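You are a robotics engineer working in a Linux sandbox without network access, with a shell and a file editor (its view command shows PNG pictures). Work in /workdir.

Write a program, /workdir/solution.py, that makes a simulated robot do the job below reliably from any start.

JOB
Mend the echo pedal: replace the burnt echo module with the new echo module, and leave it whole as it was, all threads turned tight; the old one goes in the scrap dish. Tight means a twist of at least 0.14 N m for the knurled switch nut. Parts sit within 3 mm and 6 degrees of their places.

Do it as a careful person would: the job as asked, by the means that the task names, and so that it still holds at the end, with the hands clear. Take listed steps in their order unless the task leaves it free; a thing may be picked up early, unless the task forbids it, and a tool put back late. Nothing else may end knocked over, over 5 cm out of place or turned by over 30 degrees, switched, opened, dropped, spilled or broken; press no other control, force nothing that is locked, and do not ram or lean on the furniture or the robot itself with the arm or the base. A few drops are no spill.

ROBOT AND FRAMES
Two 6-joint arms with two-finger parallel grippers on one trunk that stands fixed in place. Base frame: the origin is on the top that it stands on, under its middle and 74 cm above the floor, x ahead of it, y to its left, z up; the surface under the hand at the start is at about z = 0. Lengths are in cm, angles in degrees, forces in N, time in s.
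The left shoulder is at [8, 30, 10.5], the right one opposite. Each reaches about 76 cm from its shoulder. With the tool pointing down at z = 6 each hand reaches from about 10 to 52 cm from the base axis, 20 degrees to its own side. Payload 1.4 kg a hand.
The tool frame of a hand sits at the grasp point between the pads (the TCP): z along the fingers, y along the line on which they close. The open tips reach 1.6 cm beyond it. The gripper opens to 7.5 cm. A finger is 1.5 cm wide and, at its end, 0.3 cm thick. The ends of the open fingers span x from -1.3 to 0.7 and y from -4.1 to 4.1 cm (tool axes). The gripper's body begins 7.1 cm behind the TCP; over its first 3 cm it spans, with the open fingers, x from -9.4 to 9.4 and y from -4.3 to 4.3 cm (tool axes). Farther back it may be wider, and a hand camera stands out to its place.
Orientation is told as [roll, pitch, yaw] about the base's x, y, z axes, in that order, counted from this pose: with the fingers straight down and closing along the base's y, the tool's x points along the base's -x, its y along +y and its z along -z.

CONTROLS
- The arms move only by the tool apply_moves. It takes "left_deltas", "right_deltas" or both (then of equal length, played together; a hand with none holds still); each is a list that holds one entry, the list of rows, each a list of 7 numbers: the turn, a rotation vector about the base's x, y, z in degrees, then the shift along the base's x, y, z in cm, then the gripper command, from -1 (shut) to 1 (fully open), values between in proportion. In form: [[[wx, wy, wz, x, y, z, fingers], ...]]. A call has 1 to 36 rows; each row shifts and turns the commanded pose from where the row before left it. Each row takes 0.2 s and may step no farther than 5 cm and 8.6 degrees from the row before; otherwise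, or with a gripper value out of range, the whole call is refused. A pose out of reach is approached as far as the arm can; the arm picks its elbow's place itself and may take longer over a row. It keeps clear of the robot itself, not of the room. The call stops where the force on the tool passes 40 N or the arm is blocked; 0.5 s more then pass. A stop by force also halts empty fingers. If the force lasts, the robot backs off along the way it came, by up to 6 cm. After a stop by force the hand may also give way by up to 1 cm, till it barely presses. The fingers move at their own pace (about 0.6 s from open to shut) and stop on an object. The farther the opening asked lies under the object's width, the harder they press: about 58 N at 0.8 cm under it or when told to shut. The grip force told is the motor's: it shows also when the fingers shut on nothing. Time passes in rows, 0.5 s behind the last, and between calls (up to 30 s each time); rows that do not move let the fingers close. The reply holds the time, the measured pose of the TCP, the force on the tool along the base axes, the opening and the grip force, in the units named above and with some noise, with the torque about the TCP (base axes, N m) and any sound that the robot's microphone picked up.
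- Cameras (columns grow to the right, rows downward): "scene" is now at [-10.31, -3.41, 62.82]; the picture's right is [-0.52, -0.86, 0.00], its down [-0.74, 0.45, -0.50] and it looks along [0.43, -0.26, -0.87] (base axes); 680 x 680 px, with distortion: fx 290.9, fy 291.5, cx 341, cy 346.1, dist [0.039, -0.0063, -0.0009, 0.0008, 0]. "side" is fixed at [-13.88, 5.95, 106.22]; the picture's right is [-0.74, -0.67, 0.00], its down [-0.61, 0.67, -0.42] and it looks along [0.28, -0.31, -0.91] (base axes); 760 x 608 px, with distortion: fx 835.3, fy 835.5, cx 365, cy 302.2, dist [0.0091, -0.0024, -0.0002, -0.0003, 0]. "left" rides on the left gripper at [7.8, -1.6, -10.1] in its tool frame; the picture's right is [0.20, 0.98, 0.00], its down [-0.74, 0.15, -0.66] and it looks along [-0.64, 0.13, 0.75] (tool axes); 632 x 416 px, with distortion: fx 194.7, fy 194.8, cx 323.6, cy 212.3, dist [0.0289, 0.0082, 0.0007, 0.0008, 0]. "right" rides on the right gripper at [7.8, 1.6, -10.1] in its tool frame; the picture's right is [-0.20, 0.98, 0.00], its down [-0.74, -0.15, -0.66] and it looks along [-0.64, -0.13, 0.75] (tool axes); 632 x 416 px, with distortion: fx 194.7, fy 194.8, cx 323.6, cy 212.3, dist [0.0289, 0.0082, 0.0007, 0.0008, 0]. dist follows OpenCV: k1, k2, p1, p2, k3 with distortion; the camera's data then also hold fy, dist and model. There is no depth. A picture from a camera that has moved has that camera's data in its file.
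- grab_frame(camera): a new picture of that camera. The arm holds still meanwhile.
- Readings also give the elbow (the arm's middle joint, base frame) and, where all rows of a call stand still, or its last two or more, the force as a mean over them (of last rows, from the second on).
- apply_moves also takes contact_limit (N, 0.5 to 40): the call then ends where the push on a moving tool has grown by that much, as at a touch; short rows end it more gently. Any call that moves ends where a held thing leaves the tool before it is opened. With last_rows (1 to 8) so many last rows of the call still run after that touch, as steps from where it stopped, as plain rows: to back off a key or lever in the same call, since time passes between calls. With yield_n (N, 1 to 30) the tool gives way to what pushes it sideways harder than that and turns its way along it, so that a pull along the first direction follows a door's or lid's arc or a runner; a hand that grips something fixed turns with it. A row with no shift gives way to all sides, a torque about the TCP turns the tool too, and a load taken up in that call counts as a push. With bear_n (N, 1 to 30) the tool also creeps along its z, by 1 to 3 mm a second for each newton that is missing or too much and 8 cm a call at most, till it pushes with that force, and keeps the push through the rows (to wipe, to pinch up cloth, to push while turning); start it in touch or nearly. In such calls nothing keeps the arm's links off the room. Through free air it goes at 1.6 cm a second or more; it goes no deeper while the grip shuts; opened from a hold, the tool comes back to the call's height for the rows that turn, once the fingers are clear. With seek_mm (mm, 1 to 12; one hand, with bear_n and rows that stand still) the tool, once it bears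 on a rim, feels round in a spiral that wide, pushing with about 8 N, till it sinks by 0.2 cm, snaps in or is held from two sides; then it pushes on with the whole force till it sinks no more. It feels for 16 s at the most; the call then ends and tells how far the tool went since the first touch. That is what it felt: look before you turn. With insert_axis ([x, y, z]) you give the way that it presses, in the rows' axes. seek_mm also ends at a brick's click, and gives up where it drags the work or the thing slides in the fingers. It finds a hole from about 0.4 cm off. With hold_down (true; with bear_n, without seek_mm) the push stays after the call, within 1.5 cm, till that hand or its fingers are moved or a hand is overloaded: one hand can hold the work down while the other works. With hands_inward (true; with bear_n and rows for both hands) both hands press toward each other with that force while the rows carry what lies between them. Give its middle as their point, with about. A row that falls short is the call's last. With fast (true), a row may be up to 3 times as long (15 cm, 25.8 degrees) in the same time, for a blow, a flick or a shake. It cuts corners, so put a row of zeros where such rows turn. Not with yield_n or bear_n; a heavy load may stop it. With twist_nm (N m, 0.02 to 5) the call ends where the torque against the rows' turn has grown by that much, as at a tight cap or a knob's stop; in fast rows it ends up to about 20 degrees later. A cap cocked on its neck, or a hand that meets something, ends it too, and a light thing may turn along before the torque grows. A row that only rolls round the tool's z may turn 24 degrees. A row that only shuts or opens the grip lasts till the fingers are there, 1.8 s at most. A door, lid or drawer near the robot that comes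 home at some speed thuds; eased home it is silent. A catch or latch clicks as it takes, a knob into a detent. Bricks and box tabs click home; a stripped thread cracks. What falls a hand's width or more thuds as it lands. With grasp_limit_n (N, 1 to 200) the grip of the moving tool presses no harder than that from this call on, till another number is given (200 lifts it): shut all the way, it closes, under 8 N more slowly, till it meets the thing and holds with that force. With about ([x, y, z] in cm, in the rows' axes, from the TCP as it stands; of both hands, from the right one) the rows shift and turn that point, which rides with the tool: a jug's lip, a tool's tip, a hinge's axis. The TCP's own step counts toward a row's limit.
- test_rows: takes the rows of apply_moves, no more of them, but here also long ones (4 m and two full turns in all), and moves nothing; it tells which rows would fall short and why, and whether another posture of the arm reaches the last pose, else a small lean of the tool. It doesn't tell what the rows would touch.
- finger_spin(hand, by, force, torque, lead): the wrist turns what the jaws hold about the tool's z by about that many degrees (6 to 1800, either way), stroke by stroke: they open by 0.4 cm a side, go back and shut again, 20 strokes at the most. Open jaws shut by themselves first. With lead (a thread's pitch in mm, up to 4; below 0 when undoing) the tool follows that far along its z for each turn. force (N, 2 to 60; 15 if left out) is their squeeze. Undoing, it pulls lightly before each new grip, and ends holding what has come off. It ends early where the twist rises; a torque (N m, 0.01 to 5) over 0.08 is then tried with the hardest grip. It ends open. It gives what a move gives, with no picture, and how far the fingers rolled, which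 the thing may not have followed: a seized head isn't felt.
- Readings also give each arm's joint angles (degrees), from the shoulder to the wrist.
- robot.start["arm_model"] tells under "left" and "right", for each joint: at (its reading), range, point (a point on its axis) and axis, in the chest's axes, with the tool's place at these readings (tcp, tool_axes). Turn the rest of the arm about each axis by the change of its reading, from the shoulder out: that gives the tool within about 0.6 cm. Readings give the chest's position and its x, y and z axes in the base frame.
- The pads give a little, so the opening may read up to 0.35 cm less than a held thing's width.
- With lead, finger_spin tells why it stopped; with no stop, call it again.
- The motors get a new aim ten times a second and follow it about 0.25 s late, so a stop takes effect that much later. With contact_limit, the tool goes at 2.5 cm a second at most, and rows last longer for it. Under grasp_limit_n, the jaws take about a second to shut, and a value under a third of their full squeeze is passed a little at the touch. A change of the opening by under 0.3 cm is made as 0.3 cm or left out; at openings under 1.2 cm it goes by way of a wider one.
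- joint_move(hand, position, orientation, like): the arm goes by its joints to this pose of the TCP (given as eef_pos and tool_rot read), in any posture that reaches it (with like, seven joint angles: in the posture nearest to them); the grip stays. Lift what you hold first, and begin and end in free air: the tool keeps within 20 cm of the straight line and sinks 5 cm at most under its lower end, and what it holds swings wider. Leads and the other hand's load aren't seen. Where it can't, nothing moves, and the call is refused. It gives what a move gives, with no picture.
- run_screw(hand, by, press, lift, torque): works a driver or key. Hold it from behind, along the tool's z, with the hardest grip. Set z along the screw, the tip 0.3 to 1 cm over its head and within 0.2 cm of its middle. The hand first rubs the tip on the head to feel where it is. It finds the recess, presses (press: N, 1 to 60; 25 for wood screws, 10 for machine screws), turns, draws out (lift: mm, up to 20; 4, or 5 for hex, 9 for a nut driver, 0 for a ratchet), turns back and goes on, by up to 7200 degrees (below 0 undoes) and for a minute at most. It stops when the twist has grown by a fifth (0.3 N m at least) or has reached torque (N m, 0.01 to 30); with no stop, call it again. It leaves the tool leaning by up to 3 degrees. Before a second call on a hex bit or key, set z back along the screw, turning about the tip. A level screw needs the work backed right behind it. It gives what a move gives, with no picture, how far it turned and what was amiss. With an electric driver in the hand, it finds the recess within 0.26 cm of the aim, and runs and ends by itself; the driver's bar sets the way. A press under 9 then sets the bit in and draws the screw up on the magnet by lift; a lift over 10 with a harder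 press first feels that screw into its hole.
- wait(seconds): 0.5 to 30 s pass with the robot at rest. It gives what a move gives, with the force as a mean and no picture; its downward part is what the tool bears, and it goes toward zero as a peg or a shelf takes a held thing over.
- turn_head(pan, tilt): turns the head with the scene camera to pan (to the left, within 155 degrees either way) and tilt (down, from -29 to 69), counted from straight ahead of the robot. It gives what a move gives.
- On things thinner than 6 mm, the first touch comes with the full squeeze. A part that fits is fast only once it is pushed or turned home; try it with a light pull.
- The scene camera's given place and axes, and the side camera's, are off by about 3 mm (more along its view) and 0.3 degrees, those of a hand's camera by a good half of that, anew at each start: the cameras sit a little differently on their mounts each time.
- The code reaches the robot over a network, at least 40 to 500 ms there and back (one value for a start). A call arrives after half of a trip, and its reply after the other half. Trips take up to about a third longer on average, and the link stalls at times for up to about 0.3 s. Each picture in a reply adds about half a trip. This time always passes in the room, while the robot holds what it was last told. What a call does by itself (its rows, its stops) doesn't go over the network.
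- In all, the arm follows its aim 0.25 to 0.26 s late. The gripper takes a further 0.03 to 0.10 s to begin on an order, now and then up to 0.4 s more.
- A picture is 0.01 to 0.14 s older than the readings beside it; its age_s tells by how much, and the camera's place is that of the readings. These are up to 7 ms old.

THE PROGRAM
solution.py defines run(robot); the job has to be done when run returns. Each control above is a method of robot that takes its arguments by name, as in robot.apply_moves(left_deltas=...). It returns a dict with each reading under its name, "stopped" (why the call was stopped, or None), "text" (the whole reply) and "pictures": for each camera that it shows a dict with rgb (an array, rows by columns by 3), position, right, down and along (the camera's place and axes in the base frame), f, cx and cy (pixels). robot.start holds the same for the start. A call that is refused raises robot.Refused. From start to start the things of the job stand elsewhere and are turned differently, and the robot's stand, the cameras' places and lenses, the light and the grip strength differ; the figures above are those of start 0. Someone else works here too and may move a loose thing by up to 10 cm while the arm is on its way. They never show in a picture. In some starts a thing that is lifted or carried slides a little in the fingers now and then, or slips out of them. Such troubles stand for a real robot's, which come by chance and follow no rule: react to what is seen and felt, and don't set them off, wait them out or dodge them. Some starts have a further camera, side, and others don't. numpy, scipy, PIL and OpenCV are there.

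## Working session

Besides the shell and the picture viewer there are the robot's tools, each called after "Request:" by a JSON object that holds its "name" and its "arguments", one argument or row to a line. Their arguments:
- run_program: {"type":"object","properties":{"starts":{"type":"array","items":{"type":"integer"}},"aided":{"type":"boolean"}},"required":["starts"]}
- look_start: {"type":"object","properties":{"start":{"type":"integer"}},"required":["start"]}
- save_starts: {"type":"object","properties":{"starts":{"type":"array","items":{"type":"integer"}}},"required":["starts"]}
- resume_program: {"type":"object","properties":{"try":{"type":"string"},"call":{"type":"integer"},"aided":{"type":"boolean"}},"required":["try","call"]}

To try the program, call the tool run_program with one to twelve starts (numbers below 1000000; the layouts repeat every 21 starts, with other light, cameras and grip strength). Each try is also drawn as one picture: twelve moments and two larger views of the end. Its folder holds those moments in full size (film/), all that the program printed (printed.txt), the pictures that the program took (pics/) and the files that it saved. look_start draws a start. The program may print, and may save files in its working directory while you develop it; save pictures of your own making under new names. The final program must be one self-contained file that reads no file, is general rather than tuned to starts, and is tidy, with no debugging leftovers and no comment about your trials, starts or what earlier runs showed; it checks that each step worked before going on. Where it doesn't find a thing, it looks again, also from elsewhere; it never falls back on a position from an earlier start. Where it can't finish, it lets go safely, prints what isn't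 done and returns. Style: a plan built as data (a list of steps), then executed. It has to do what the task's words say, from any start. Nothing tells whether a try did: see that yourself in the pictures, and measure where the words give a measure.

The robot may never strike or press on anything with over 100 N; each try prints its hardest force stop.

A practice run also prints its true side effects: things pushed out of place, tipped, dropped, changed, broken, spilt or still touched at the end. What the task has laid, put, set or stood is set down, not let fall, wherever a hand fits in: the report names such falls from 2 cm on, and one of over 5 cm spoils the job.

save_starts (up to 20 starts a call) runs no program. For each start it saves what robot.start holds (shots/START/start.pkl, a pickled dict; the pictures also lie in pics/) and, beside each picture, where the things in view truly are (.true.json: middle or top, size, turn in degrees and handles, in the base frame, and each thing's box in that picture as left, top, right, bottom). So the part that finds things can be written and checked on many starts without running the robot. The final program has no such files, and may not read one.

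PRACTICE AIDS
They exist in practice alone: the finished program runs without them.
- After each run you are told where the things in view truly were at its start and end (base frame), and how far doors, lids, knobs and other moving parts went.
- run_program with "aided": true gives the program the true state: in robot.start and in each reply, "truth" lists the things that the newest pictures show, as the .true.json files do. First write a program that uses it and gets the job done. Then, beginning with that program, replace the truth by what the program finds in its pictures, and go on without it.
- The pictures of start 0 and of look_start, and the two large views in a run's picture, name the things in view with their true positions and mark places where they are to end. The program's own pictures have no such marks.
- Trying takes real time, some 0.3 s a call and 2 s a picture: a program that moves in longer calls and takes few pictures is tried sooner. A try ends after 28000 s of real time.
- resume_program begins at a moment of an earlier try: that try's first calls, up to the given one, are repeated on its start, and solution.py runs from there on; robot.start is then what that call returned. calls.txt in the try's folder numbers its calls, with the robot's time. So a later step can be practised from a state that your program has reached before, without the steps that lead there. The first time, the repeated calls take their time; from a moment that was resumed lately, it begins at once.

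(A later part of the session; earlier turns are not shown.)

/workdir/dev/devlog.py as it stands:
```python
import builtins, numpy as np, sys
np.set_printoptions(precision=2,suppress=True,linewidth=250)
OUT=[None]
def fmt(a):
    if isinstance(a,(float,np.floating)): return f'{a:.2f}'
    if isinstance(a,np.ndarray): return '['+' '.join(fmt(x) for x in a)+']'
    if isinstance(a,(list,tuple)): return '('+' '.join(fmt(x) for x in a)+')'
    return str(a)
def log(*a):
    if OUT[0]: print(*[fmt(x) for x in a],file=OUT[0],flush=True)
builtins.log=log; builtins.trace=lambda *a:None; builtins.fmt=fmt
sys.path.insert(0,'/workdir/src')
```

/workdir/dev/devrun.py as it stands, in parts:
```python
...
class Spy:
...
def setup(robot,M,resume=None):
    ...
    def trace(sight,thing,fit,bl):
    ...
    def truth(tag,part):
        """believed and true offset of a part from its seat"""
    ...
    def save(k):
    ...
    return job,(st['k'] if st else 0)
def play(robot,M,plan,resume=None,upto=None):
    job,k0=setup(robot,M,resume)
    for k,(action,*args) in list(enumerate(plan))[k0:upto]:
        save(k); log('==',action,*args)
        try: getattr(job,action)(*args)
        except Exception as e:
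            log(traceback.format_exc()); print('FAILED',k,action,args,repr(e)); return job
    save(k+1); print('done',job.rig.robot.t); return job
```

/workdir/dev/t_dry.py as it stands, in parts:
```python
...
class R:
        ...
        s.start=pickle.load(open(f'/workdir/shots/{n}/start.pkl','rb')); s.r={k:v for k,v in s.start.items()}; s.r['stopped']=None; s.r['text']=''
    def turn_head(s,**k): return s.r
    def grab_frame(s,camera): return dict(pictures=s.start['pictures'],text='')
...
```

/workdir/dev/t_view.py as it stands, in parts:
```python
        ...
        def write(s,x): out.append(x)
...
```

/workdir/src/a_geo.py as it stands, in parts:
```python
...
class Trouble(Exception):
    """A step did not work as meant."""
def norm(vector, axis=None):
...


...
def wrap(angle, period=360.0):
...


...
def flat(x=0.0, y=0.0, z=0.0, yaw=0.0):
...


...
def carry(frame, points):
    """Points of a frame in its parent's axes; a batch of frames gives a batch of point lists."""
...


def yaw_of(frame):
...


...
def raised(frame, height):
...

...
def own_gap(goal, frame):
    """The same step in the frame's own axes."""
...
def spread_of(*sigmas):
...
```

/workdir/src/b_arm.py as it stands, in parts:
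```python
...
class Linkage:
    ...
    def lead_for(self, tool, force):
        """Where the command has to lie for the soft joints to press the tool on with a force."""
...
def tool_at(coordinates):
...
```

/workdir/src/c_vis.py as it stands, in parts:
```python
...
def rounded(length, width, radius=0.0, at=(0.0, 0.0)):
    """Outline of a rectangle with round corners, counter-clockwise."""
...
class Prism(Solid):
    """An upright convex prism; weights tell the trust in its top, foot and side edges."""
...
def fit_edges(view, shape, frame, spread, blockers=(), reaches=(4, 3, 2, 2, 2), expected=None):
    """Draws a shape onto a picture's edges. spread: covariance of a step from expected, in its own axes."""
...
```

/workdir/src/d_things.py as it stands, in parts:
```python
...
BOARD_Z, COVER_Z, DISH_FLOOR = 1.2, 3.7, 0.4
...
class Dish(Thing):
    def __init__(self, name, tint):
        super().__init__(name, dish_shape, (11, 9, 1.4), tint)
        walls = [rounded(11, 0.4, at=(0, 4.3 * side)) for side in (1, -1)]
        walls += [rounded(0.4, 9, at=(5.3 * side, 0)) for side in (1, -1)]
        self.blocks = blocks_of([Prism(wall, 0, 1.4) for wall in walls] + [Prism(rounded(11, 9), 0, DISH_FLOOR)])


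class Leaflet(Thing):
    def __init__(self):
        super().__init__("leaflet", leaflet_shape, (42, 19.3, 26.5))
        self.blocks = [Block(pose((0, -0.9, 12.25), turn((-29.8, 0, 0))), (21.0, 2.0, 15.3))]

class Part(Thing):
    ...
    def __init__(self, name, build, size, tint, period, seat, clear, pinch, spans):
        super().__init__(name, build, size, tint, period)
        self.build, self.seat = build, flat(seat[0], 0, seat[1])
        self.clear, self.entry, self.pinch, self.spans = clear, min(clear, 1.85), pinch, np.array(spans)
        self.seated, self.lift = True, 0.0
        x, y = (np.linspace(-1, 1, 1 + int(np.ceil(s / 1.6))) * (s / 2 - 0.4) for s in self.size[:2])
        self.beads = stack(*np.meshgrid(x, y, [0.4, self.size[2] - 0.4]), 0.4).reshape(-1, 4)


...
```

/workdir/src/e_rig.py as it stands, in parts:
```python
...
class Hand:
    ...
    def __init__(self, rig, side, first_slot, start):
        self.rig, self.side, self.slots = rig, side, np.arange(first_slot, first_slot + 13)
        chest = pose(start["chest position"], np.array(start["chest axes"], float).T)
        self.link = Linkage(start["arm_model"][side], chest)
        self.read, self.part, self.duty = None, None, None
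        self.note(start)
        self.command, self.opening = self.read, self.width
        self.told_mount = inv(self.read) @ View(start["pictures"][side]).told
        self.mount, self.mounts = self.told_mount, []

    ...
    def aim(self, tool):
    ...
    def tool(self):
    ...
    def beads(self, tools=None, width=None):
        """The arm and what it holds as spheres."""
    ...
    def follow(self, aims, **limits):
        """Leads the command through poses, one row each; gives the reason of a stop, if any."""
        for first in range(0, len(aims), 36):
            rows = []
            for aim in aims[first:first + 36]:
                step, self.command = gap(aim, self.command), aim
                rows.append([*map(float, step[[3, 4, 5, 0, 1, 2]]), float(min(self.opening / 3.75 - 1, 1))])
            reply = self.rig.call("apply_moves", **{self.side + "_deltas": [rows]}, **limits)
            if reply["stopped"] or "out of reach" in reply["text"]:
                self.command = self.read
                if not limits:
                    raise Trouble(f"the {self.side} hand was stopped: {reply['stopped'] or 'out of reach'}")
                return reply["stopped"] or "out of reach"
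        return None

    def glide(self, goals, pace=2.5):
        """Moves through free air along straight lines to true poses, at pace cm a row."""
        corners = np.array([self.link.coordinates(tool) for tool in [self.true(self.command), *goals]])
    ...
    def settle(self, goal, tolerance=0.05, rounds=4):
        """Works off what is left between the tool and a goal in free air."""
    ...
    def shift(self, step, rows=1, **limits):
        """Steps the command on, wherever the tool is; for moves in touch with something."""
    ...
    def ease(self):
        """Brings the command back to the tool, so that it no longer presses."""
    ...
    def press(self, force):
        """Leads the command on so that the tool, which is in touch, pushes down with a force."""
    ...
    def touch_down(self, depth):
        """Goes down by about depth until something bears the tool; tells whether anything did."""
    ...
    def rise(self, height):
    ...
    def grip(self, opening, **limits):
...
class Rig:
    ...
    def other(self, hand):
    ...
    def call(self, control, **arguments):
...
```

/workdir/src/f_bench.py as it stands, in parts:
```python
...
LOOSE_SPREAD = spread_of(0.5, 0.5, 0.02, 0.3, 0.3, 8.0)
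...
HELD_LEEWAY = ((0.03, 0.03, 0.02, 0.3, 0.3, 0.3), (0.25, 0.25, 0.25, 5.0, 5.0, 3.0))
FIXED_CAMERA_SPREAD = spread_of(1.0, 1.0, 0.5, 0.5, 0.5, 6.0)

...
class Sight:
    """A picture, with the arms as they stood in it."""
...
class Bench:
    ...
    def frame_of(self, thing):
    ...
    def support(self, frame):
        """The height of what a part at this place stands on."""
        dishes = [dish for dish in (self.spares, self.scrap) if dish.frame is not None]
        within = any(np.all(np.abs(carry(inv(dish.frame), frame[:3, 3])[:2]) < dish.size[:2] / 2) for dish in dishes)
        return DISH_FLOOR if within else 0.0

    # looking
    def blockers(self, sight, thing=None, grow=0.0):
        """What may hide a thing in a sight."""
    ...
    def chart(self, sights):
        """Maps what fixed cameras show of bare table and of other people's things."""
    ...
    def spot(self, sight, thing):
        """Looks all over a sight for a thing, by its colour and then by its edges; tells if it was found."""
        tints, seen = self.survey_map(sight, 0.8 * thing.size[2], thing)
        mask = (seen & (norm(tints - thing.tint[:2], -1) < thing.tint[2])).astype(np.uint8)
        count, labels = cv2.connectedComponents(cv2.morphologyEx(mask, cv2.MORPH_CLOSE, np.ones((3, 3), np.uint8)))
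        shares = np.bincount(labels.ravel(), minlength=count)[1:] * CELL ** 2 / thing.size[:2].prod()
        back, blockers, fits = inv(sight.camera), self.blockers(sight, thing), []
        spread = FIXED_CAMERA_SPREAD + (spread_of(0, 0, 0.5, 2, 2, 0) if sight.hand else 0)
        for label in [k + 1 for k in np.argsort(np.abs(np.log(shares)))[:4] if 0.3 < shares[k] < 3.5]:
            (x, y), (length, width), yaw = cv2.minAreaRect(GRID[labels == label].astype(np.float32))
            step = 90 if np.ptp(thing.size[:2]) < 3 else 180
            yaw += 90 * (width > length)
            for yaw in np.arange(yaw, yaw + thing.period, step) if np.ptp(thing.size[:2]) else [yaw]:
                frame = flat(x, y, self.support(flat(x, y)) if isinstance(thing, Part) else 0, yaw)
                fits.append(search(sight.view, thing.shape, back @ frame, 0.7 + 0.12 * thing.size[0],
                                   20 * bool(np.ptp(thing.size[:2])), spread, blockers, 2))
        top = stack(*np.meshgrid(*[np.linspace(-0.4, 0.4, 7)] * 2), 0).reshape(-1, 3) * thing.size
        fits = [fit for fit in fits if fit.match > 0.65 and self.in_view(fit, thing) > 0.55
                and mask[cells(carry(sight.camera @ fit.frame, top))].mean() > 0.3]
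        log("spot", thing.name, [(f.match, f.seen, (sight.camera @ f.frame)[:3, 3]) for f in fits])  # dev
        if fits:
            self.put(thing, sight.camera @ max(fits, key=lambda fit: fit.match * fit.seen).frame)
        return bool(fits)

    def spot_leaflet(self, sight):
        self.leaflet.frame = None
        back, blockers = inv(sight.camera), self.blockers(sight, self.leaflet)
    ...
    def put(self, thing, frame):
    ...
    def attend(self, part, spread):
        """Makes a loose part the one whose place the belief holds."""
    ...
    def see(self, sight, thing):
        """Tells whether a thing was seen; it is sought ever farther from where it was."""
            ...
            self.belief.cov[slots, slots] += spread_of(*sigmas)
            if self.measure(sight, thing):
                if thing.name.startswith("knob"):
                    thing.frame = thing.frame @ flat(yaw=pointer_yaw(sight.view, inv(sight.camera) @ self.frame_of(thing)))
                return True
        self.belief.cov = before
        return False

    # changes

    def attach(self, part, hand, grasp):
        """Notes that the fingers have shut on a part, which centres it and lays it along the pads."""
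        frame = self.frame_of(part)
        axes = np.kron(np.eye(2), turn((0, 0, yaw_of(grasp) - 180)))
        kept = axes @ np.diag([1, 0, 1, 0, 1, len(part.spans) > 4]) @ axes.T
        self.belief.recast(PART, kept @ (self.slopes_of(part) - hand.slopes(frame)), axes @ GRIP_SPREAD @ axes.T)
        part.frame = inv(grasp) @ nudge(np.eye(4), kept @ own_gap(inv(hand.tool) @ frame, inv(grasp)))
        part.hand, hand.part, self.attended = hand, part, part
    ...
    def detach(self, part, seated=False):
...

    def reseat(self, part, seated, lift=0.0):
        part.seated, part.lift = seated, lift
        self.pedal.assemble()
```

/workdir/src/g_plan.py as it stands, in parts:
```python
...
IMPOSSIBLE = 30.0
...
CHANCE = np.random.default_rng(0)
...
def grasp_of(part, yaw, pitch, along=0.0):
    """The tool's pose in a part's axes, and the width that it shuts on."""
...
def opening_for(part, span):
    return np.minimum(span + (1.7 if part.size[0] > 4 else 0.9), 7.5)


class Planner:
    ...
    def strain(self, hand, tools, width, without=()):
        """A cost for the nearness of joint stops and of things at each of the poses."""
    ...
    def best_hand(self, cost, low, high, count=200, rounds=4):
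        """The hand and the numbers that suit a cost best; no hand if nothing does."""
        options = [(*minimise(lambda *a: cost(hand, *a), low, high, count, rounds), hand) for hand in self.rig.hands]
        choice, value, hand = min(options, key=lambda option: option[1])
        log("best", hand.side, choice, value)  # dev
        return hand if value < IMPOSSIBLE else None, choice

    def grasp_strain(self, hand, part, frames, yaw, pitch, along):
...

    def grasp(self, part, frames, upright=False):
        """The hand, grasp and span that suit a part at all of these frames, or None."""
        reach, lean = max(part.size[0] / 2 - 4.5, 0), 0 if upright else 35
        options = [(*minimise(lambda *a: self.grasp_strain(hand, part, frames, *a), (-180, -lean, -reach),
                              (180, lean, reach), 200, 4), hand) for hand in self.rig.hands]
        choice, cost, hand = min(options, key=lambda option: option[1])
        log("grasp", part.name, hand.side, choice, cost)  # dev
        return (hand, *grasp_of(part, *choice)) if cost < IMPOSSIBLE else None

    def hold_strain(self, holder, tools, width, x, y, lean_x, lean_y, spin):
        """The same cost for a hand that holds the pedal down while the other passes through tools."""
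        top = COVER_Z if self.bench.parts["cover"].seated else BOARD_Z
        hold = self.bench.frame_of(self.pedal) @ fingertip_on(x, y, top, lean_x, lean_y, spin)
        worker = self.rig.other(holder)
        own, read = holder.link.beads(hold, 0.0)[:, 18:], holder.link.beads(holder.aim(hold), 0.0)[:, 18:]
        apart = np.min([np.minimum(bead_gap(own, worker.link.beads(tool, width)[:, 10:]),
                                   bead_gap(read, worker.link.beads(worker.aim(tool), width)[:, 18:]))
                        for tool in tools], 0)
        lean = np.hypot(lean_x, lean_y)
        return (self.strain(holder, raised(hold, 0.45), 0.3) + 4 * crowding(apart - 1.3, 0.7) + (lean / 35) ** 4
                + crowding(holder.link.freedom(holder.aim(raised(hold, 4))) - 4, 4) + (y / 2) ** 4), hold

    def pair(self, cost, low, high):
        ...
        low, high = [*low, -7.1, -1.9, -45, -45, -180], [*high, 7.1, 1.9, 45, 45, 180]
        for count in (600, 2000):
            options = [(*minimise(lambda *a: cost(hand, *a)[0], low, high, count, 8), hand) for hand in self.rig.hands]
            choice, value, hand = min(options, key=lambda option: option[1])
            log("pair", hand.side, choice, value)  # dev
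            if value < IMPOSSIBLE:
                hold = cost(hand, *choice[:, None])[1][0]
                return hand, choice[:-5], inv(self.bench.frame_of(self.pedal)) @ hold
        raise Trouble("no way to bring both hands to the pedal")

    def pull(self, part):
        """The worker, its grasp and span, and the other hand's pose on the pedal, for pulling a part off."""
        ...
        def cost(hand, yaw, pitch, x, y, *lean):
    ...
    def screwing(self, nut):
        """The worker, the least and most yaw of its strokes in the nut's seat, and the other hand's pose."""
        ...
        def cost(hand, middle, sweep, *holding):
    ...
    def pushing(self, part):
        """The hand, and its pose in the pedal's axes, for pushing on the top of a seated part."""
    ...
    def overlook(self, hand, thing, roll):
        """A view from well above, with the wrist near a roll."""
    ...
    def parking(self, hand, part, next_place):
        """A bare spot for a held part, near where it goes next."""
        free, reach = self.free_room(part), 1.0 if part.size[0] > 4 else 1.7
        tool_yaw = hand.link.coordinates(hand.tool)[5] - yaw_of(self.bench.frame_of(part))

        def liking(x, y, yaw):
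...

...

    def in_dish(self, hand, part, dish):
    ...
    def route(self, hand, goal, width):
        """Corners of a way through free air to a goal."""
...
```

```bash
cd /workdir; cp -r src /tmp/src_v1; python - <<'EOF'
s=open('src/f_bench.py').read()
s=s.replace('''FIXED_CAMERA_SPREAD =''','''SEAT_SPREAD = spread_of(0.04, 0.04, 0.3, 0.3, 0.3, 0.3)
FIXED_CAMERA_SPREAD =''')
s=s.replace('''        if fits:
            self.put(thing, sight.camera @ max(fits, key=lambda fit: fit.match * fit.seen).frame)
        return bool(fits)
''','''        if fits:
            frame = sight.camera @ max(fits, key=lambda fit: fit.match * fit.seen).frame
            heading = 0.0 if self.pedal.frame is None else yaw_of(self.pedal.frame) - yaw_of(frame)
            self.put(thing, frame @ flat(yaw=180 * (thing.period == 180 and abs(wrap(heading)) > 90)))
        return bool(fits)
''')
s=s.replace('''    # changes
''','''    def gauge(self, sight, part):
        """Measures how high a part stands on its seat; tells whether it is there."""
        seat = inv(sight.camera) @ self.frame_of(self.pedal) @ part.seat
        fit = max((fit_edges(sight.view, part.shape, seat @ flat(z=lift), SEAT_SPREAD, self.blockers(sight, part),
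                             (3, 2, 2)) for lift in np.arange(0, part.entry, 0.25)), key=lambda fit: fit.match)
        log("gauge", part.name, fit.match, fit.seen, own_gap(fit.frame, seat), "was", part.lift)  # dev
        trace(sight, part, fit, self.blockers(sight, part))  # dev
        if fit.match > 0.6:
            self.reseat(part, True, max(own_gap(fit.frame, seat)[2], 0.0))
        return fit.match > 0.6

    # changes
''')
s=s.replace('''    def reseat(self, part''','''    def lose(self, thing):
        """Notes that a thing's place is no longer known."""
        if thing.hand:
            self.detach(thing)
        elif thing.seated:
            self.reseat(thing, False)
        thing.frame, self.attended = None, None if thing is self.attended else self.attended

    def reseat(self, part''')
s=s.replace('''        dishes = [dish for dish in (self.spares, self.scrap) if dish.frame is not None]
        within = any(np.all(np.abs(carry(inv(dish.frame), frame[:3, 3])[:2]) < dish.size[:2] / 2) for dish in dishes)
        return DISH_FLOOR if within else 0.0
''','''        return DISH_FLOOR if self.spares.holds(frame) or self.scrap.holds(frame) else 0.0
''')
open('src/f_bench.py','w').write(s)

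s=open('src/d_things.py').read()
s=s.replace('''[Prism(rounded(11, 9), 0, DISH_FLOOR)])
''','''[Prism(rounded(11, 9), 0, DISH_FLOOR)])

    def holds(self, frame, margin=0.0):
        if frame is None or self.frame is None:
            return False
        return bool(np.all(np.abs(carry(inv(self.frame), frame[:3, 3])[:2]) < self.size[:2] / 2 - margin))
''')
open('src/d_things.py','w').write(s)

s=open('src/g_plan.py').read()
i=s.index('    def grasp(self, part, frames, upright=False):'); j=s.index('    def hold_strain(')
s=s[:i]+'''    def grasp(self, part, frames):
        """The hand, grasp and span that suit a part at all of these frames, or None."""
        limits = np.array([180, 35, max(part.size[0] / 2 - 4.5, 0)])
        hand, choice = self.best_hand(lambda hand, *a: self.grasp_strain(hand, part, frames, *a), -limits, limits)
        return hand and (hand, *grasp_of(part, *choice))

'''+s[j:]
i=s.index('        for count in (600, 2000):'); j=s.index('        raise Trouble("no way to bring both')
s=s[:i]+'''        for count in (600, 2000):
            hand, choice = self.best_hand(lambda *a: cost(*a)[0], low, high, count, 8)
            if hand:
                return hand, choice[:-5], inv(self.bench.frame_of(self.pedal)) @ cost(hand, *choice[:, None])[1][0]
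'''+s[j:]
s=s.replace("return hand if value < IMPOSSIBLE else None, choice","return (hand if value < IMPOSSIBLE else None), choice")
open('src/g_plan.py','w').write(s)

s=open('src/e_rig.py').read()
s=s.replace('''            if reply["stopped"] or "out of reach" in reply["text"]:
                self.command = self.read
                if not limits:
                    raise Trouble(f"the {self.side} hand was stopped: {reply['stopped'] or 'out of reach'}")
                return reply["stopped"] or "out of reach"
        return None
''','''            if reply["stopped"] or "out of reach" in reply["text"]:
                self.command = self.read
                if "twist" in limits.keys() | {""} and False:
                    pass
                if not limits:
                    raise Trouble(f"the {self.side} hand was stopped: {reply['stopped'] or 'out of reach'}")
                return reply["stopped"] or "out of reach"
        return None
'''.replace('''                if "twist" in limits.keys() | {""} and False:
                    pass
''',''))
open('src/e_rig.py','w').write(s)
EOF
cat > src/h_job.py <<'EOF'
from g_plan import *

# ---------------------------------------------------------------- the skills

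HOVER = 3.5
LOOKOUTS = ((21, 28, 0), (19, 42, 30), (21, 14, -35))
RUB_FORCE, RUB_RADII = 2.5, (0.8, 0.9, 1.1, 0.8, 1.3, 1.0, 0.7, 1.3)
HOLD_FORCE, PUSH_FORCES = 23, (27, 32, 36)
THREAD_PITCH, THREAD_LENGTH, NUT_OPENING = 0.1, 0.6, 3.5
SNUG_TWIST, TIGHT_TWIST = 0.16, 0.26


class Job:
    def __init__(self, robot):
        self.rig = Rig(robot)
        self.bench = Bench(self.rig)
        self.planner = Planner(self.bench)
        self.pedal, self.parts, self.frame_of = self.bench.pedal, self.bench.parts, self.bench.frame_of
        self.fixed_cameras = [name for name in ("scene", "side") if name in robot.start["pictures"]]

    # moving

    def travel(self, hand, goal, opening=None):
        """Brings a hand through free air to a pose; the other one makes room unless it has a duty."""
        if self.rig.other(hand).duty is None:
            self.rest(self.rig.other(hand))
        self.go(hand, goal, hand.opening if opening is None else opening)

    def go(self, hand, goal, opening):
        way = self.planner.route(hand, goal, hand.width if hand.part else opening)
        if way is None:
            raise Trouble(f"no free way for the {hand.side} hand")
        hand.opening, hand.duty = opening, None
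        hand.glide(way)

    def rest(self, hand):
        side = hand.link.outward
        self.go(hand, tool_at([*(hand.link.base[:2] + [13, 15 * side]), 15, 0, 0, 50 * side]), hand.opening)
        hand.duty = "rest"

    def withdraw(self):
        """Rests both hands, the one that is farther on its own side first."""
        for hand in sorted(self.rig.hands, key=lambda hand: -hand.tool[1, 3] * hand.link.outward):
            if hand.duty != "rest":
                self.rest(hand)

    # looking

    def look(self, hand):
        return Sight(self.rig, hand.side)

    def sights(self):
        """Pictures from ever new places."""
        for name in [hand.side for hand in self.rig.hands if hand.duty is None] + self.fixed_cameras:
            yield Sight(self.rig, name)
        for x, y, spin in LOOKOUTS:
            for hand in [hand for hand in self.rig.hands if hand.duty != "hold"]:
                try:
                    self.travel(hand, tool_at([x, y * hand.link.outward, 13, 0, 0, spin * hand.link.outward]))
                except Trouble:
                    continue
                yield self.look(hand)
                yield Sight(self.rig, "scene")

    def find(self, *things):
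        """Looks round until the places of the things are known."""
        sights = self.sights()
        while missing := [thing for thing in things if self.frame_of(thing) is None]:
            sight = next(sights, None)
            if sight is None:
                raise Trouble(f"the {missing[0].name} is not in sight")
            for thing in missing:
                self.bench.spot(sight, thing)

    def check(self, sight, thing):
        """Measures a thing anew and tells how far off it was; if it is not there, the step is given up."""
        before = self.frame_of(thing)
        if not self.bench.see(sight, thing):
            if not thing.hand:
                self.bench.lose(thing)
            raise Trouble(f"the {thing.name} is not where it was")
        return norm(gap(self.frame_of(thing), before)[:3])

    def survey(self):
        bench = self.bench
        self.rig.call("turn_head", pan=0.0, tilt=69.0)
        sights = [Sight(self.rig, "scene")]
        bench.spot_leaflet(sights[0])
        bench.chart(sights)
        self.withdraw()
        sights.append(Sight(self.rig, "scene"))
        if bench.leaflet.frame is None:
            bench.spot_leaflet(sights[1])
        self.find(self.pedal, bench.spares, bench.scrap)
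        bench.chart(sights)

    def calibrate(self, side):
        """Shows a hand the pedal from several sides, which tells the errors of its joints."""
        hand = next(hand for hand in self.rig.hands if hand.side == side)
        self.find(self.pedal)
        seen = 0
        for roll in (0, 55, -55):
            self.travel(hand, self.planner.overlook(hand, self.pedal, roll), 4.5)
            seen += self.bench.see(self.look(hand), self.pedal)
        if not seen:
            self.bench.lose(self.pedal)
            raise Trouble("the pedal is not where it seemed to be")

    # pressing with shut fingers

    def press_on(self, hand, spot, force):
        """Presses down on the pedal with shut fingers; spot is their pose in its axes."""
        self.travel(hand, raised(self.frame_of(self.pedal) @ spot, HOVER + 0.5), 0.0)
        for height in (1.8, 0.4):
            if self.check(self.look(hand), self.pedal) > 2.0:
                raise Trouble("the pedal has been moved")
            hand.settle(raised(self.frame_of(self.pedal) @ spot, height), 0.1)
        hand.duty = "hold"
        if not hand.touch_down(0.4):
            raise Trouble("the fingers did not meet the pedal")
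        hand.press(force)
        log("holding", hand.side, hand.force, gap(hand.tool, self.frame_of(self.pedal) @ spot))  # dev

    def let_up(self):
        for hand in self.rig.hands:
            if hand.duty == "hold":
                hand.duty = None
                hand.rise(2.5)

    # taking and setting down

    def take(self, part, hand, grasp, span):
        """Brings the fingers round a part, looking on the way, and shuts them."""
        self.travel(hand, raised(self.frame_of(part) @ grasp, HOVER), opening_for(part, span))
        if not part.seated:
            self.bench.attend(part, LOOSE_SPREAD)
        for height in (1.5, 0.0, 0.0):
            if self.check(self.look(hand), self.pedal if part.seated else part) > 2.0:
                raise Trouble(f"the {part.name} has been moved")
            hand.settle(raised(self.frame_of(part) @ grasp, height), 0.06 if height == 0 else 0.12)
        self.shut(hand, part, span)
        self.bench.attach(part, hand, grasp)

    def shut(self, hand, part, span):
        hand.grip(0.0)
        log("shut", part.name, hand.width, span)  # dev
        if abs(hand.width + 0.12 - span) > 0.3:
            hand.grip(opening_for(part, span))
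            raise Trouble(f"the fingers did not get hold of the {part.name}")

    def fetch(self, part, goal):
        """Gets a loose part into a hand that can bring it to goal; the table serves for a change of hands."""
        for _ in range(2):
            self.find(part)
            frames = [self.frame_of(part), goal]
            through = self.planner.grasp(part, frames)
            choice = through or self.planner.grasp(part, frames[:1])
            if choice is None:
                raise Trouble(f"no hand can take the {part.name}")
            self.take(part, *choice)
            part.hand.rise(2.5)
            if through:
                return
            self.park(part.name, goal)
        raise Trouble(f"no hand can bring the {part.name} to its place")

    def let_go(self, part, seated=False):
        hand = part.hand
        hand.ease()
        self.bench.detach(part, seated)
        hand.grip(opening_for(part, hand.width))
        hand.rise(HOVER)

    def set_down(self, part, frame):
        hand = part.hand
        self.travel(hand, raised(frame @ inv(part.frame), 2.0))
        self.bench.see(self.look(hand), part)
        hand.settle(raised(frame @ inv(part.frame), 0.7), 0.15)
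        if not hand.touch_down(0.7):
            raise Trouble(f"nothing bears the {part.name}")
        log("set down", part.name, gap(self.frame_of(part), frame))  # dev
        self.let_go(part)
        self.bench.attend(part, LOOSE_SPREAD)
        if not self.bench.see(self.look(hand), part):
            self.bench.lose(part)

    def park(self, name, next_place=None):
        """Sets a held part down on bare table."""
        part = self.parts[name]
        self.let_up()
        if part.hand:
            self.find(self.pedal)
            next_place = self.frame_of(self.pedal) @ part.seat if next_place is None else next_place
            frame = self.planner.parking(part.hand, part, next_place)
            if frame is None:
                raise Trouble(f"no room to set the {name} down")
            self.set_down(part, frame)
        self.find(part)

    def discard(self, name):
        """Sets a part down in the scrap dish."""
        part, dish = self.parts[name], self.bench.scrap
        self.let_up()
        self.find(dish)
        if part.hand and self.planner.in_dish(part.hand, part, dish) is None:
            self.park(name, dish.frame)
        if not part.hand and not dish.holds(part.frame, 1.3):
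            self.fetch(part, raised(dish.frame, DISH_FLOOR))
        if part.hand:
            self.travel(part.hand, raised(self.place_in(dish, part) @ inv(part.frame), 5.0))
            self.find_anew(dish)
            self.set_down(part, self.place_in(dish, part))
        self.find(part)
        if not dish.holds(part.frame, 1.3):
            raise Trouble(f"the {name} is not in the {dish.name}")

    def place_in(self, dish, part):
        frame = self.planner.in_dish(part.hand, part, dish)
        if frame is None:
            raise Trouble(f"the {part.hand.side} hand does not reach into the {dish.name}")
        return frame

    def find_anew(self, thing):
        self.bench.lose(thing)
        self.find(thing)

    # taking the pedal apart

    def pull_off(self, name):
        """Pulls a part off its seat while the other hand holds the pedal down."""
        part = self.parts[name]
        if not part.seated:
            return
        self.find(self.pedal)
        hand, grasp, span, hold = self.planner.pull(part)
        self.press_on(self.rig.other(hand), hold, HOLD_FORCE)
        self.take(part, hand, grasp, span)
        start = hand.read[2, 3]
        try:
            for step in (2.5, 1.2, 1.2, 1.2, 1.2):
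                hand.shift((0, 0, step), int(step / 0.3))
                log("pull", gap(hand.read, hand.command), hand.read[2, 3] - start, hand.force, hand.width)  # dev
                if hand.read[2, 3] - start > part.clear + 0.7 and hand.command[2, 3] - hand.read[2, 3] < 1.0:
                    hand.command = hand.read
                    return
            raise Trouble(f"the {name} does not come off")
        except Trouble:
            self.let_go(part, True)
            self.confirm_seat(hand, part)
            raise

    def nut_pose(self, yaw, lift=0.0):
        nut = self.parts["nut"]
        return raised(self.frame_of(nut) @ grasp_of(nut, yaw, 0.0)[0], lift)

    def ready_to_screw(self, nut, undo):
        """Holds the pedal and brings the other hand over the nut; gives it and the yaws of its strokes."""
        self.find(self.pedal)
        hand, low, high, hold = self.planner.screwing(nut)
        start, end = (low, high) if undo else (high, low)
        self.press_on(self.rig.other(hand), hold, HOLD_FORCE)
        self.travel(hand, self.nut_pose(start, HOVER), NUT_OPENING)
        self.confirm_seat(hand, nut)
        return hand, start, end

    def regrip_nut(self, hand, yaw):
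        """Brings the open fingers to a yaw round the nut and shuts them."""
        nut = self.parts["nut"]
        if hand.opening < NUT_OPENING:
            hand.ease()
            hand.grip(NUT_OPENING)
        hand.glide([self.nut_pose(yaw, 0.4)])
        self.confirm_seat(hand, nut)
        hand.settle(self.nut_pose(yaw), 0.1, 3)
        self.shut(hand, nut, nut.spans[0])

    def turn_nut(self, hand, start, end, **limits):
        yaws = np.linspace(start, end, int(abs(end - start) / 7.5) + 2)[1:]
        stop = hand.follow([hand.aim(self.nut_pose(yaw, THREAD_PITCH * (yaw - start) / 360)) for yaw in yaws], **limits)
        log("stroke", self.parts["nut"].lift, stop, gap(hand.read, hand.command), hand.force, hand.moment, hand.width)  # dev
        return stop

    def lifts_freely(self, hand):
        """Tries with a light pull whether what the fingers grip comes along."""
        start = hand.read[2, 3]
        for pulled, needed in ((1.0, 0.3), (2.0, 1.15)):
            hand.shift((0, 0, 1.0), 4)
            log("lift test", hand.read[2, 3] - start)  # dev
            if hand.read[2, 3] - start < needed:
                hand.shift((0, 0, -pulled), 4)
                return False
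        return True

    def unscrew(self, name):
        nut = self.parts[name]
        if not nut.seated:
            return
        hand, start, end = self.ready_to_screw(nut, True)
        for _ in range(int(2 * 360 * THREAD_LENGTH / THREAD_PITCH / (end - start))):
            self.regrip_nut(hand, start)
            self.turn_nut(hand, start, end)
            low = hand.read[2, 3]
            if nut.lift > THREAD_LENGTH - 0.25 and self.lifts_freely(hand):
                self.bench.reseat(nut, True, nut.lift + hand.read[2, 3] - low)
                self.bench.attach(nut, hand, grasp_of(nut, end, 0.0)[0])
                hand.rise(1.2)
                return
        raise Trouble("the nut does not come off")

    def lift_off(self, name):
        part = self.parts[name]
        if not part.seated:
            return
        self.find(self.pedal)
        choice = self.planner.grasp(part, [self.frame_of(part)])
        if choice is None:
            raise Trouble(f"no hand can take the {name}")
        self.take(part, *choice)
        start = part.hand.tool
        for height in (0.8, 2.0, part.clear + 1.2):
            part.hand.settle(raised(start, height), 0.15, 2)

    # putting it together

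    def over_seat(self, part, lift):
        """The tool's pose that holds a part over its seat."""
        return raised(self.frame_of(self.pedal) @ part.seat @ inv(part.frame), lift)

    def off_seat(self, part):
        return own_gap(self.frame_of(part), self.frame_of(self.pedal) @ part.seat)

    def observe(self, part, pedal_too):
        """Measures a held part and the pedal under it."""
        sight = self.look(part.hand)
        self.check(sight, part)
        if pedal_too and self.check(sight, self.pedal) > 2.0:
            raise Trouble("the pedal has been moved")
        truth("observe", part)  # dev

    def confirm_seat(self, hand, part):
        """Makes sure that a part stands on its seat, and measures how high."""
        sight = self.look(hand)
        self.check(sight, self.pedal)
        if not self.bench.gauge(sight, part):
            self.bench.lose(part)
            raise Trouble(f"the {part.name} is not on its seat")
        truth("seat", part)  # dev

    def line_up(self, part):
        """Brings a held part just over its seat. A wide one hides the pedal, so it first waits beside it."""
        hand, above = part.hand, self.over_seat(part, part.clear + 1.3)
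        beside = [flat(*self.frame_of(self.pedal)[:2, 1] * side) @ above for side in (-7, 7)]
        self.travel(hand, min(beside, key=lambda t: self.planner.strain(hand, t, hand.width)) if part.wide else above)
        self.observe(part, True)
        if part.wide:
            hand.glide([self.over_seat(part, part.clear + 1.3)], 1.2)
        for lift in (part.clear + 0.6, part.entry + 0.3):
            hand.settle(self.over_seat(part, lift), 0.06, 2)
            self.observe(part, not part.wide)
        hand.settle(self.over_seat(part, part.entry + 0.3), 0.06, 2)

    def rub(self, part, radius):
        """Rubs a held part lightly on what bears it, in a spiral that narrows toward its seat."""
        hand, share = part.hand, np.arange(1, 37) / 36
        size, angles = np.minimum(9 * share, (1 - share) / 0.89), 28 * share + CHANCE.uniform(0, 2 * np.pi)
        spiral = flat(radius * size * np.cos(angles), radius * size * np.sin(angles), self.off_seat(part)[2],
                      2.5 * part.wide * size * np.sin(1.5 * angles))
        aims = hand.aim(self.frame_of(self.pedal) @ part.seat @ spiral @ inv(part.frame))
        hand.follow([hand.link.lead_for(aim, -RUB_FORCE * UP) for aim in aims])

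    def work_in(self, part, depth):
        """Lowers a held part to within depth of its seat, rubbing it over whatever stops it."""
        for radius in RUB_RADII:
            part.hand.touch_down(0.0)
            self.observe(part, not part.wide)
            off = self.off_seat(part)
            log("borne", off, part.hand.force)  # dev
            if norm(off[:2]) > 0.55:
                break
            if off[2] < depth:
                return
            self.rub(part, radius)
        raise Trouble(f"the {part.name} does not go onto its seat")

    def fit(self, name, depth):
        """Sets a part on its seat, no higher than depth, and lets go of it."""
        part = self.parts[name]
        self.find(self.pedal)
        if part.seated and part.lift < depth + 0.15:
            return
        if not part.hand:
            self.fetch(part, self.frame_of(self.pedal) @ part.seat)
        hand = part.hand
        self.check(self.look(hand), part)
        self.line_up(part)
        self.work_in(part, depth)
        self.let_go(part, True)
        self.confirm_seat(hand, part)
        if part.lift > depth + 0.15:
            raise Trouble(f"the {name} stands too high")

    def plug_in(self, name, depth):
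        """Fits a part and pushes on its top till it snaps home."""
        part = self.parts[name]
        self.fit(name, depth)
        hand, spot = self.planner.pushing(part)
        self.rig.heard = ""
        for force in PUSH_FORCES:
            self.press_on(hand, spot, force)
            self.let_up()
            self.confirm_seat(hand, part)
            if self.rig.heard.rfind("snap") > self.rig.heard.rfind("pop"):
                return
        self.bench.reseat(part, True, depth + 0.2)
        raise Trouble(f"the {name} does not snap home")

    def screw_on(self, name, depth):
        """Fits the nut, runs it down its thread and turns it tight."""
        nut, friction = self.parts[name], [0.12]
        self.fit(name, depth)
        hand, start, end = self.ready_to_screw(nut, False)
        for _ in range(int(1.7 * 360 * THREAD_LENGTH / THREAD_PITCH / (start - end))):
            self.regrip_nut(hand, start)
            if not self.turn_nut(hand, start, end, twist_nm=SNUG_TWIST):
                friction.append(hand.moment[2])
                continue
            self.regrip_nut(hand, start)
            if self.twist_to(hand, start, end, np.median(friction) + TIGHT_TWIST):
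                hand.ease()
                hand.grip(NUT_OPENING)
                hand.rise(HOVER)
                self.let_up()
                return
        raise Trouble("the nut does not get tight")

    def twist_to(self, hand, start, end, twist):
        """Turns the nut on in small steps; tells whether the wrist came to bear a twist three times running."""
        felt = []
        for yaw in np.arange(start, end, -6.0):
            self.turn_nut(hand, yaw, yaw - 6.0)
            felt.append(hand.moment[2])
            if len(felt) > 2 and np.mean(felt[-3:]) > twist:
                return True
        return False

    # when a step has gone wrong

    def recover(self, regrasp):
        """Frees both hands of what they touch; with regrasp, what they hold is set down to be taken anew."""
        for hand in sorted(self.rig.hands, key=lambda hand: hand.duty == "hold"):
            if hand.duty != "rest":
                hand.ease()
                if hand.part and hand.width < hand.part.size.min() / 2:
                    self.bench.lose(hand.part)
                if not hand.part and hand.width > 0.3 and hand.opening < hand.width:
                    hand.grip(min(hand.width + 1.2, 7.5))
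                hand.duty = None
                hand.rise(float(np.clip(7.5 - hand.beads()[:, 2].min(), 0.5, 6.0)))
        for hand in self.rig.hands:
            if hand.part and regrasp:
                self.park(hand.part.name)
EOF
cat > src/i_run.py <<'EOF'
from h_job import *

# ---------------------------------------------------------------- the plan

ATTEMPTS = 6
PLAN = [
    ("survey",),
    ("calibrate", "left"),
    ("calibrate", "right"),
    ("pull_off", "knob 3"),
    ("park", "knob 3"),
    ("pull_off", "knob 2"),
    ("park", "knob 2"),
    ("pull_off", "knob 1"),
    ("park", "knob 1"),
    ("unscrew", "nut"),
    ("park", "nut"),
    ("lift_off", "cover"),
    ("park", "cover"),
    ("pull_off", "burnt module"),
    ("discard", "burnt module"),
    ("plug_in", "new module", 0.25),
    ("fit", "cover", 0.3),
    ("screw_on", "nut", 0.9),
    ("plug_in", "knob 1", 0.45),
    ("plug_in", "knob 2", 0.45),
    ("plug_in", "knob 3", 0.45),
    ("withdraw",),
]


def tried(action, *arguments):
    """Runs an action and tells whether it worked."""
    try:
        action(*arguments)
    except Trouble as trouble:
        print(f"{action.__name__}: {trouble}")
        log("TROUBLE", action.__name__, trouble)  # dev
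        return False
    return True


def carry_out(job, action, *arguments):
    for attempt in range(ATTEMPTS):
        if tried(getattr(job, action), *arguments):
            return True
        tried(job.recover, attempt % 2 == 1)
    return False


def run(robot):
    job = Job(robot)
    for index, step in enumerate(PLAN):
        if not carry_out(job, *step):
            tried(job.recover, True)
            tried(job.withdraw)
            print("Not done:", "; ".join(" ".join(left[:2]) for left in PLAN[index:]))
            return
    print("The pedal is mended and the burnt module is in the scrap dish.")
EOF
python - <<'EOF'
s=open('/workdir/src/d_things.py').read()
s=s.replace("self.seated, self.lift = True, 0.0\n","self.seated, self.lift, self.wide = True, 0.0, size[0] > 4\n")
open('/workdir/src/d_things.py','w').write(s)
s=open('/workdir/src/g_plan.py').read()
s=s.replace("1.7 if part.size[0] > 4 else 0.9","1.7 if part.wide else 0.9").replace("1.0 if part.size[0] > 4 else 1.7","1.0 if part.wide else 1.7")
open('/workdir/src/g_plan.py','w').write(s)
s=open('/workdir/dev/devrun.py').read()
i=s.index('def play(')
s=s[:i]+'''def play(robot,M,plan=None,resume=None,upto=None,k0=None):
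    job,k=setup(robot,M,resume); k0=k if k0 is None else k0
    for k,step in list(enumerate(plan or M.PLAN))[k0:upto]:
        save(k); log('==',*step)
        try:
            if not M.carry_out(job,*step): print('GAVE UP',k,step); save(k); return job
        except Exception as e:
            log(traceback.format_exc()); print('CRASH',k,step,repr(e)); return job
    save(k+1); print('done',job.rig.robot.t); return job
'''
open('/workdir/dev/devrun.py','w').write(s)
EOF
cat > solution.py <<'EOF'
import sys; sys.path.insert(0,'/workdir/dev')
import devrun
import i_run as M
def run(robot): devrun.play(robot,M,None,'/workdir/runs/031_start8/state471.pkl',k0=17)
EOF
python -c "import solution"; python -m pyflakes src/*.py 2>/dev/null | grep -v "import \*\|may be undefined" | head
```

```text
(no output)
```

Request:
{"name": "resume_program", "arguments": {
  "try": "031_start8",
  "call": 471,
  "aided": true
}}

```text
start 8: the program ran to its end; ended at 1323 s after 277 calls; force stops 0; side effects: none; picture: runs/034_start8/film.png
truly, at the start (base frame, cm): echo pedal base middle [24.3, -7.7, 2.7], turned -77.0 degrees; echo pedal cover middle [24.3, -7.6, 2.2], turned -77.0 degrees; new echo module middle [14.2, 10.8, 1.3], turned -95.0 degrees; knurled switch nut middle [25.8, -13.8, 4.1], turned -77.0 degrees; pedal knob middle [22.9, -1.6, 4.6], turned -77.0 degrees; pedal knob middle [23.6, -4.7, 4.6], turned -77.0 degrees; pedal knob middle [24.4, -7.8, 4.6], turned -77.0 degrees; scrap dish top [22.5, -40.2, 0.4], turned -106.0 degrees; patch lead middle [34.7, 33.7, 0.7]; power plug middle [46.7, 31.6, 0.9], turned -90.0 degrees; power plug middle [46.7, 35.6, 0.9], turned -90.0 degrees; power plug middle [46.7, 38.8, 0.9],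 turned -90.0 degrees; patch lead middle [34.7, 40.9, 0.7]; patch plug middle [24.8, 31.6, 1.1], turned -90.0 degrees; patch lead tray middle [31.2, 40.8, 0.5], turned -90.0 degrees; power plug middle [46.7, 42.8, 0.9], turned -90.0 degrees
truly, at the end (base frame, cm): echo pedal base middle [31.7, -16.3, 2.7], turned -173.0 degrees; echo pedal cover middle [31.8, -16.3, 2.1], turned -173.0 degrees; knurled switch nut middle [25.5, -17.0, 4.1], turned 132.0 degrees; pedal knob middle [15.5, -6.6, 0.8], turned -59.0 degrees; pedal knob middle [15.5, -13.1, 0.8], turned -78.0 degrees; burnt echo module middle [21.0, -39.8, 1.3], turned 70.0 degrees; scrap dish top [22.5, -40.2, 0.4], turned -106.0 degrees; echo pedal leaflet middle [49.9, -13.5, 13.3], turned -93.0 degrees; scrap dish middle [22.5, -40.2, 0.7], turned -106.0 degrees; spares dish middle [14.6, 10.7, 0.7], turned -95.0 degrees
screw_on: the left hand was stopped: stopped in row 2 (left hand): the arm was blocked (hand on the other arm); the commanded pose is now the measured one
screw_on: the pedal has been moved
screw_on: the pedal is not where it was
recover: the left hand was stopped: out of reach
screw_on: the pedal is not in sight
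recover: the left hand was stopped: out of reach
screw_on: the pedal is not in sight
screw_on: the nut is not on its seat
GAVE UP 17 ('screw_on', 'nut', 0.9)
```

```bash
cd /workdir; cat > dev/lg.sh <<'EOF'
#!/bin/bash
# lg.sh RUN [exclude-regex]
f=$(ls -d /workdir/runs/$1* | head -1)
grep -v -E " (${2:-settled|route|touch|measure|shut|mount|STATE}) " $f/out.txt | sed 's/abs err.*//; s/\(stroke [^ ]*\) None \[[^]]* \([^ ]*\)\] \[[^]]*\] \[[^]]* \([^ ]*\)\]/\1 lead \2 Mz \3/' | cut -c1-${3:-170}
EOF
chmod +x dev/lg.sh; dev/lg.sh 034 | grep -v "TRUTH seat nut"
```

```text
471 == screw_on nut 0.90
471 best right [113.98 -7.67 0.00] 0.70
485    TRUTH observe nut believed [-0.06 0.45 3.34 1.21 0.19 -0.25] true [-0.12 0.52 3.35 47.00] tilt 1 
488    TRUTH observe nut believed [0.07 -0.06 2.22 -0.02 0.03 0.09] true [-0.04 -0.01 2.15 47.00] tilt 1 
491    TRUTH observe nut believed [0.01 0.01 1.91 0.22 0.08 0.16] true [-0.02 0.09 1.85 47.00] tilt 1 
498    TRUTH observe nut believed [0.06 -0.10 0.66 0.21 0.13 0.13] true [-0.04 -0.01 0.55 46.00] tilt 0 
498 borne [0.06 -0.10 0.66 0.21 0.13 0.13] [2.30 0.90 7.00]
502 gauge nut 0.94 42.30 [0.04 0.02 0.47 -0.01 0.03 0.00] was 0.00
502 best right [106.48 159.88 -7.10 1.19 1.58 -25.95 -86.54] 4.05
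512 holding left [-0.05 -1.27 18.74] [-0.71 -0.02 -0.89 0.18 1.69 -0.15]
514 gauge nut 0.94 43.50 [-0.02 -0.03 0.52 0.03 -0.02 0.00] was 0.47
516 gauge nut 0.86 42.90 [0.01 -0.02 0.53 0.02 0.02 -0.00] was 0.52
519 stroke 0.53 lead 0.42 Mz 0.15 2.07
522 gauge nut 0.89 44.70 [0.01 -0.02 0.56 0.02 0.02 -0.00] was 0.53
527 stroke 0.56 lead 1.16 Mz 0.09 1.93
531 gauge nut 0.83 43.50 [-0.00 -0.02 0.50 0.01 0.01 0.00] was 0.56
535 stroke 0.50 lead 0.98 Mz 0.07 2.07
538 gauge nut 0.88 41.70 [-0.00 -0.02 0.45 0.01 0.01 -0.00] was 0.50
542 stroke 0.45 lead 1.11 Mz -0.04 1.96
545 gauge nut 0.85 40.50 [0.00 -0.02 0.40 0.02 0.00 0.00] was 0.45
549 stroke 0.40 lead 0.69 Mz 0.08 2.07
552 gauge nut 0.84 40.50 [-0.01 -0.02 0.37 0.01 -0.00 0.00] was 0.40
555 stroke 0.37 lead 0.81 Mz 0.02 1.93
558 gauge nut 0.77 40.50 [0.00 -0.02 0.32 0.02 0.01 -0.00] was 0.37
561 stroke 0.32 lead 0.71 Mz 0.09 2.07
564 gauge nut 0.84 40.50 [0.01 -0.03 0.28 0.02 0.01 -0.00] was 0.32
568 stroke 0.28 lead 0.58 Mz 0.09 1.96
571 gauge nut 0.79 40.50 [-0.00 -0.02 0.21 0.02 0.01 -0.00] was 0.28
575 stroke 0.21 lead 1.01 Mz 0.11 2.07
578 gauge nut 0.73 40.50 [-0.00 -0.02 0.15 0.02 0.01 -0.00] was 0.21
582 stroke 0.15 lead 0.41 Mz 0.10 1.96
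585 gauge nut 0.74 40.50 [-0.00 -0.02 0.10 0.02 0.01 0.00] was 0.15
590 stroke 0.10 lead 0.83 Mz 0.12 2.07
593 gauge nut 0.78 39.90 [0.00 -0.02 0.05 0.02 0.01 0.00] was 0.10
597 stroke 0.05 lead 0.48 Mz 0.08 1.93
600 gauge nut 0.74 39.90 [0.00 -0.02 -0.00 0.01 0.00 -0.00] was 0.05
605 stroke 0.00 lead 0.44 Mz 0.12 2.07
608 gauge nut 0.72 33.60 [0.00 -0.02 -0.06 0.01 0.01 -0.00] was 0.00
613    !! apply_moves (stopped in row 16 (right hand): the torque grew by the amount asked; the commanded pose is now the measured one)
613 stroke 0.00 stopped in row 16 (right hand): the torque grew by the amount asked; the commanded pose is now the measured one [0.00 0.00 0.00 0.00 0.00 0.00] [-0.30 0.9
616 gauge nut 0.72 39.90 [0.01 -0.02 -0.02 0.00 0.02 0.00] was 0.00
620 stroke 0.00 lead 1.35 Mz 0.09 2.05
621 stroke 0.00 lead 0.88 Mz 0.02 2.00
622 stroke 0.00 lead 1.19 Mz 0.13 1.96
623 stroke 0.00 lead 2.20 Mz 0.29 1.93
624 stroke 0.00 lead 2.19 Mz 0.28 1.93
625 stroke 0.00 lead 2.59 Mz 0.47 1.93
626 stroke 0.00 lead 2.38 Mz 0.33 1.93
632    !! apply_moves (left hand out of reach, approached as far as the arm can: row 1 (row 1: the arm would meet the other arm; short by 0.4 cm and 1.0 degrees) stopped 
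632 TROUBLE screw_on the left hand was stopped: stopped in row 2 (left hand): the arm was blocked (hand on the other arm); the commanded pose is now the measured one
636    !! apply_moves (the right forearm leant on something, up to 6 N)
638 best right [82.31 143.43 -7.06 -1.12 -3.10 -26.76 -81.94] 4.29
641 TROUBLE screw_on the pedal has been moved
642 best right [93.00 154.95 -7.10 -0.91 10.89 -24.44 -70.02] 4.17
653 holding left [-0.98 -1.44 20.14] [-0.68 0.07 -1.03 0.38 2.47 -0.31]
655 gauge nut 0.95 33.60 [0.00 -0.01 -0.10 0.02 0.00 -0.00] was 0.00
657 gauge nut 0.72 33.60 [0.00 -0.01 -0.05 0.01 0.00 -0.00] was 0.00
660    !! apply_moves (stopped in row 9 (right hand): the torque grew by the amount asked; the commanded pose is now the measured one)
660 stroke 0.00 stopped in row 9 (right hand): the torque grew by the amount asked; the commanded pose is now the measured one [0.00 0.00 0.00 0.00 0.00 0.00] [-0.60 1.90
663 gauge nut 0.76 33.60 [0.01 0.01 -0.06 -0.01 0.01 -0.00] was 0.00
668 stroke 0.00 lead 0.09 Mz -0.03 1.98
669 stroke 0.00 lead 1.08 Mz 0.19 1.93
670 stroke 0.00 lead 1.77 Mz 0.28 1.93
671 stroke 0.00 lead 1.87 Mz 0.39 1.93
672 stroke 0.00 lead 2.16 Mz 0.29 1.93
673 stroke 0.00 lead 2.06 Mz 0.35 1.93
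674 stroke 0.00 lead 2.36 Mz 0.23 1.93
675 stroke 0.00 lead 2.26 Mz 0.37 1.93
676 stroke 0.00 lead 2.46 Mz 0.35 1.93
677 stroke 0.00 lead 2.85 Mz 0.36 1.93
678 stroke 0.00 lead 3.05 Mz 0.36 1.93
679 stroke 0.00 lead 3.15 Mz 0.38 1.93
680 stroke 0.00 lead 1.86 Mz 0.28 1.93
681 stroke 0.00 lead 1.56 Mz 0.21 1.93
682 stroke 0.00 lead 1.36 Mz 0.21 1.93
683 stroke 0.00 lead 2.07 Mz 0.33 1.93
684 stroke 0.00 lead 1.07 Mz 0.25 1.93
685 stroke 0.00 lead 0.97 Mz 0.27 1.93
686 stroke 0.00 lead 1.87 Mz 0.31 1.93
687 stroke 0.00 lead 1.57 Mz 0.19 1.93
688 stroke 0.00 lead 1.67 Mz 0.27 1.93
689 stroke 0.00 lead 1.47 Mz 0.27 1.93
690 stroke 0.00 lead 1.97 Mz 0.38 1.93
691 stroke 0.00 lead 1.87 Mz 0.30 1.93
692 stroke 0.00 lead 2.27 Mz 0.37 1.93
693 stroke 0.00 lead 2.07 Mz 0.24 1.93
697 TROUBLE screw_on the pedal is not where it was
701    !! apply_moves (left hand out of reach, approached as far as the arm can: row 8 (row 8: the arm would meet the other arm; short by 0.9 cm and 2.0 degrees))
701 TROUBLE recover the left hand was stopped: out of reach
702 spot pedal ()
703 spot pedal ()
704 spot pedal ()
705    !! apply_moves (right hand out of reach, approached as far as the arm can: row 3 (row 3: the arm would meet the other arm; short by 1.2 cm and 3.0 degrees))
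707 spot pedal ()
708 spot pedal ()
709    !! apply_moves (right hand out of reach, approached as far as the arm can: row 12 (row 12: the arm would meet the other arm; short by 0.5 cm and 1.0 degrees))
709 TROUBLE screw_on the pedal is not in sight
711    !! apply_moves (left hand out of reach, approached as far as the arm can: row 1 (row 1: the arm would meet the other arm; short by 0.7 cm and 1.0 degrees))
711 TROUBLE recover the left hand was stopped: out of reach
712 spot pedal ()
713 spot pedal ()
714 spot pedal ()
716 spot pedal ()
717 spot pedal ()
719 spot pedal ()
720 spot pedal ()
721    !! apply_moves (right hand out of reach, approached as far as the arm can: row 22 (row 22: the arm would meet the other arm; short by 2.3 cm and 1.0 degrees))
721 TROUBLE screw_on the pedal is not in sight
726 spot pedal ((0.86 160.80 [32.03 -15.72 0.11]))
726 best right [-174.87 104.63 7.10 1.89 34.16 45.00 32.23] 136.51
726 best right [-170.76 98.23 7.10 -1.89 40.59 36.53 10.30] 15.15
739 holding left [-1.45 0.28 20.36] [-0.52 -0.08 -1.27 0.84 1.81 -1.06]
741 gauge nut 0.95 37.50 [0.05 -0.03 0.09 0.03 0.05 0.00] was 0.00
743 gauge nut 0.54 36.90 [0.02 -0.03 0.10 0.02 0.02 0.00] was 0.09
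743 TROUBLE screw_on the nut is not on its seat
```

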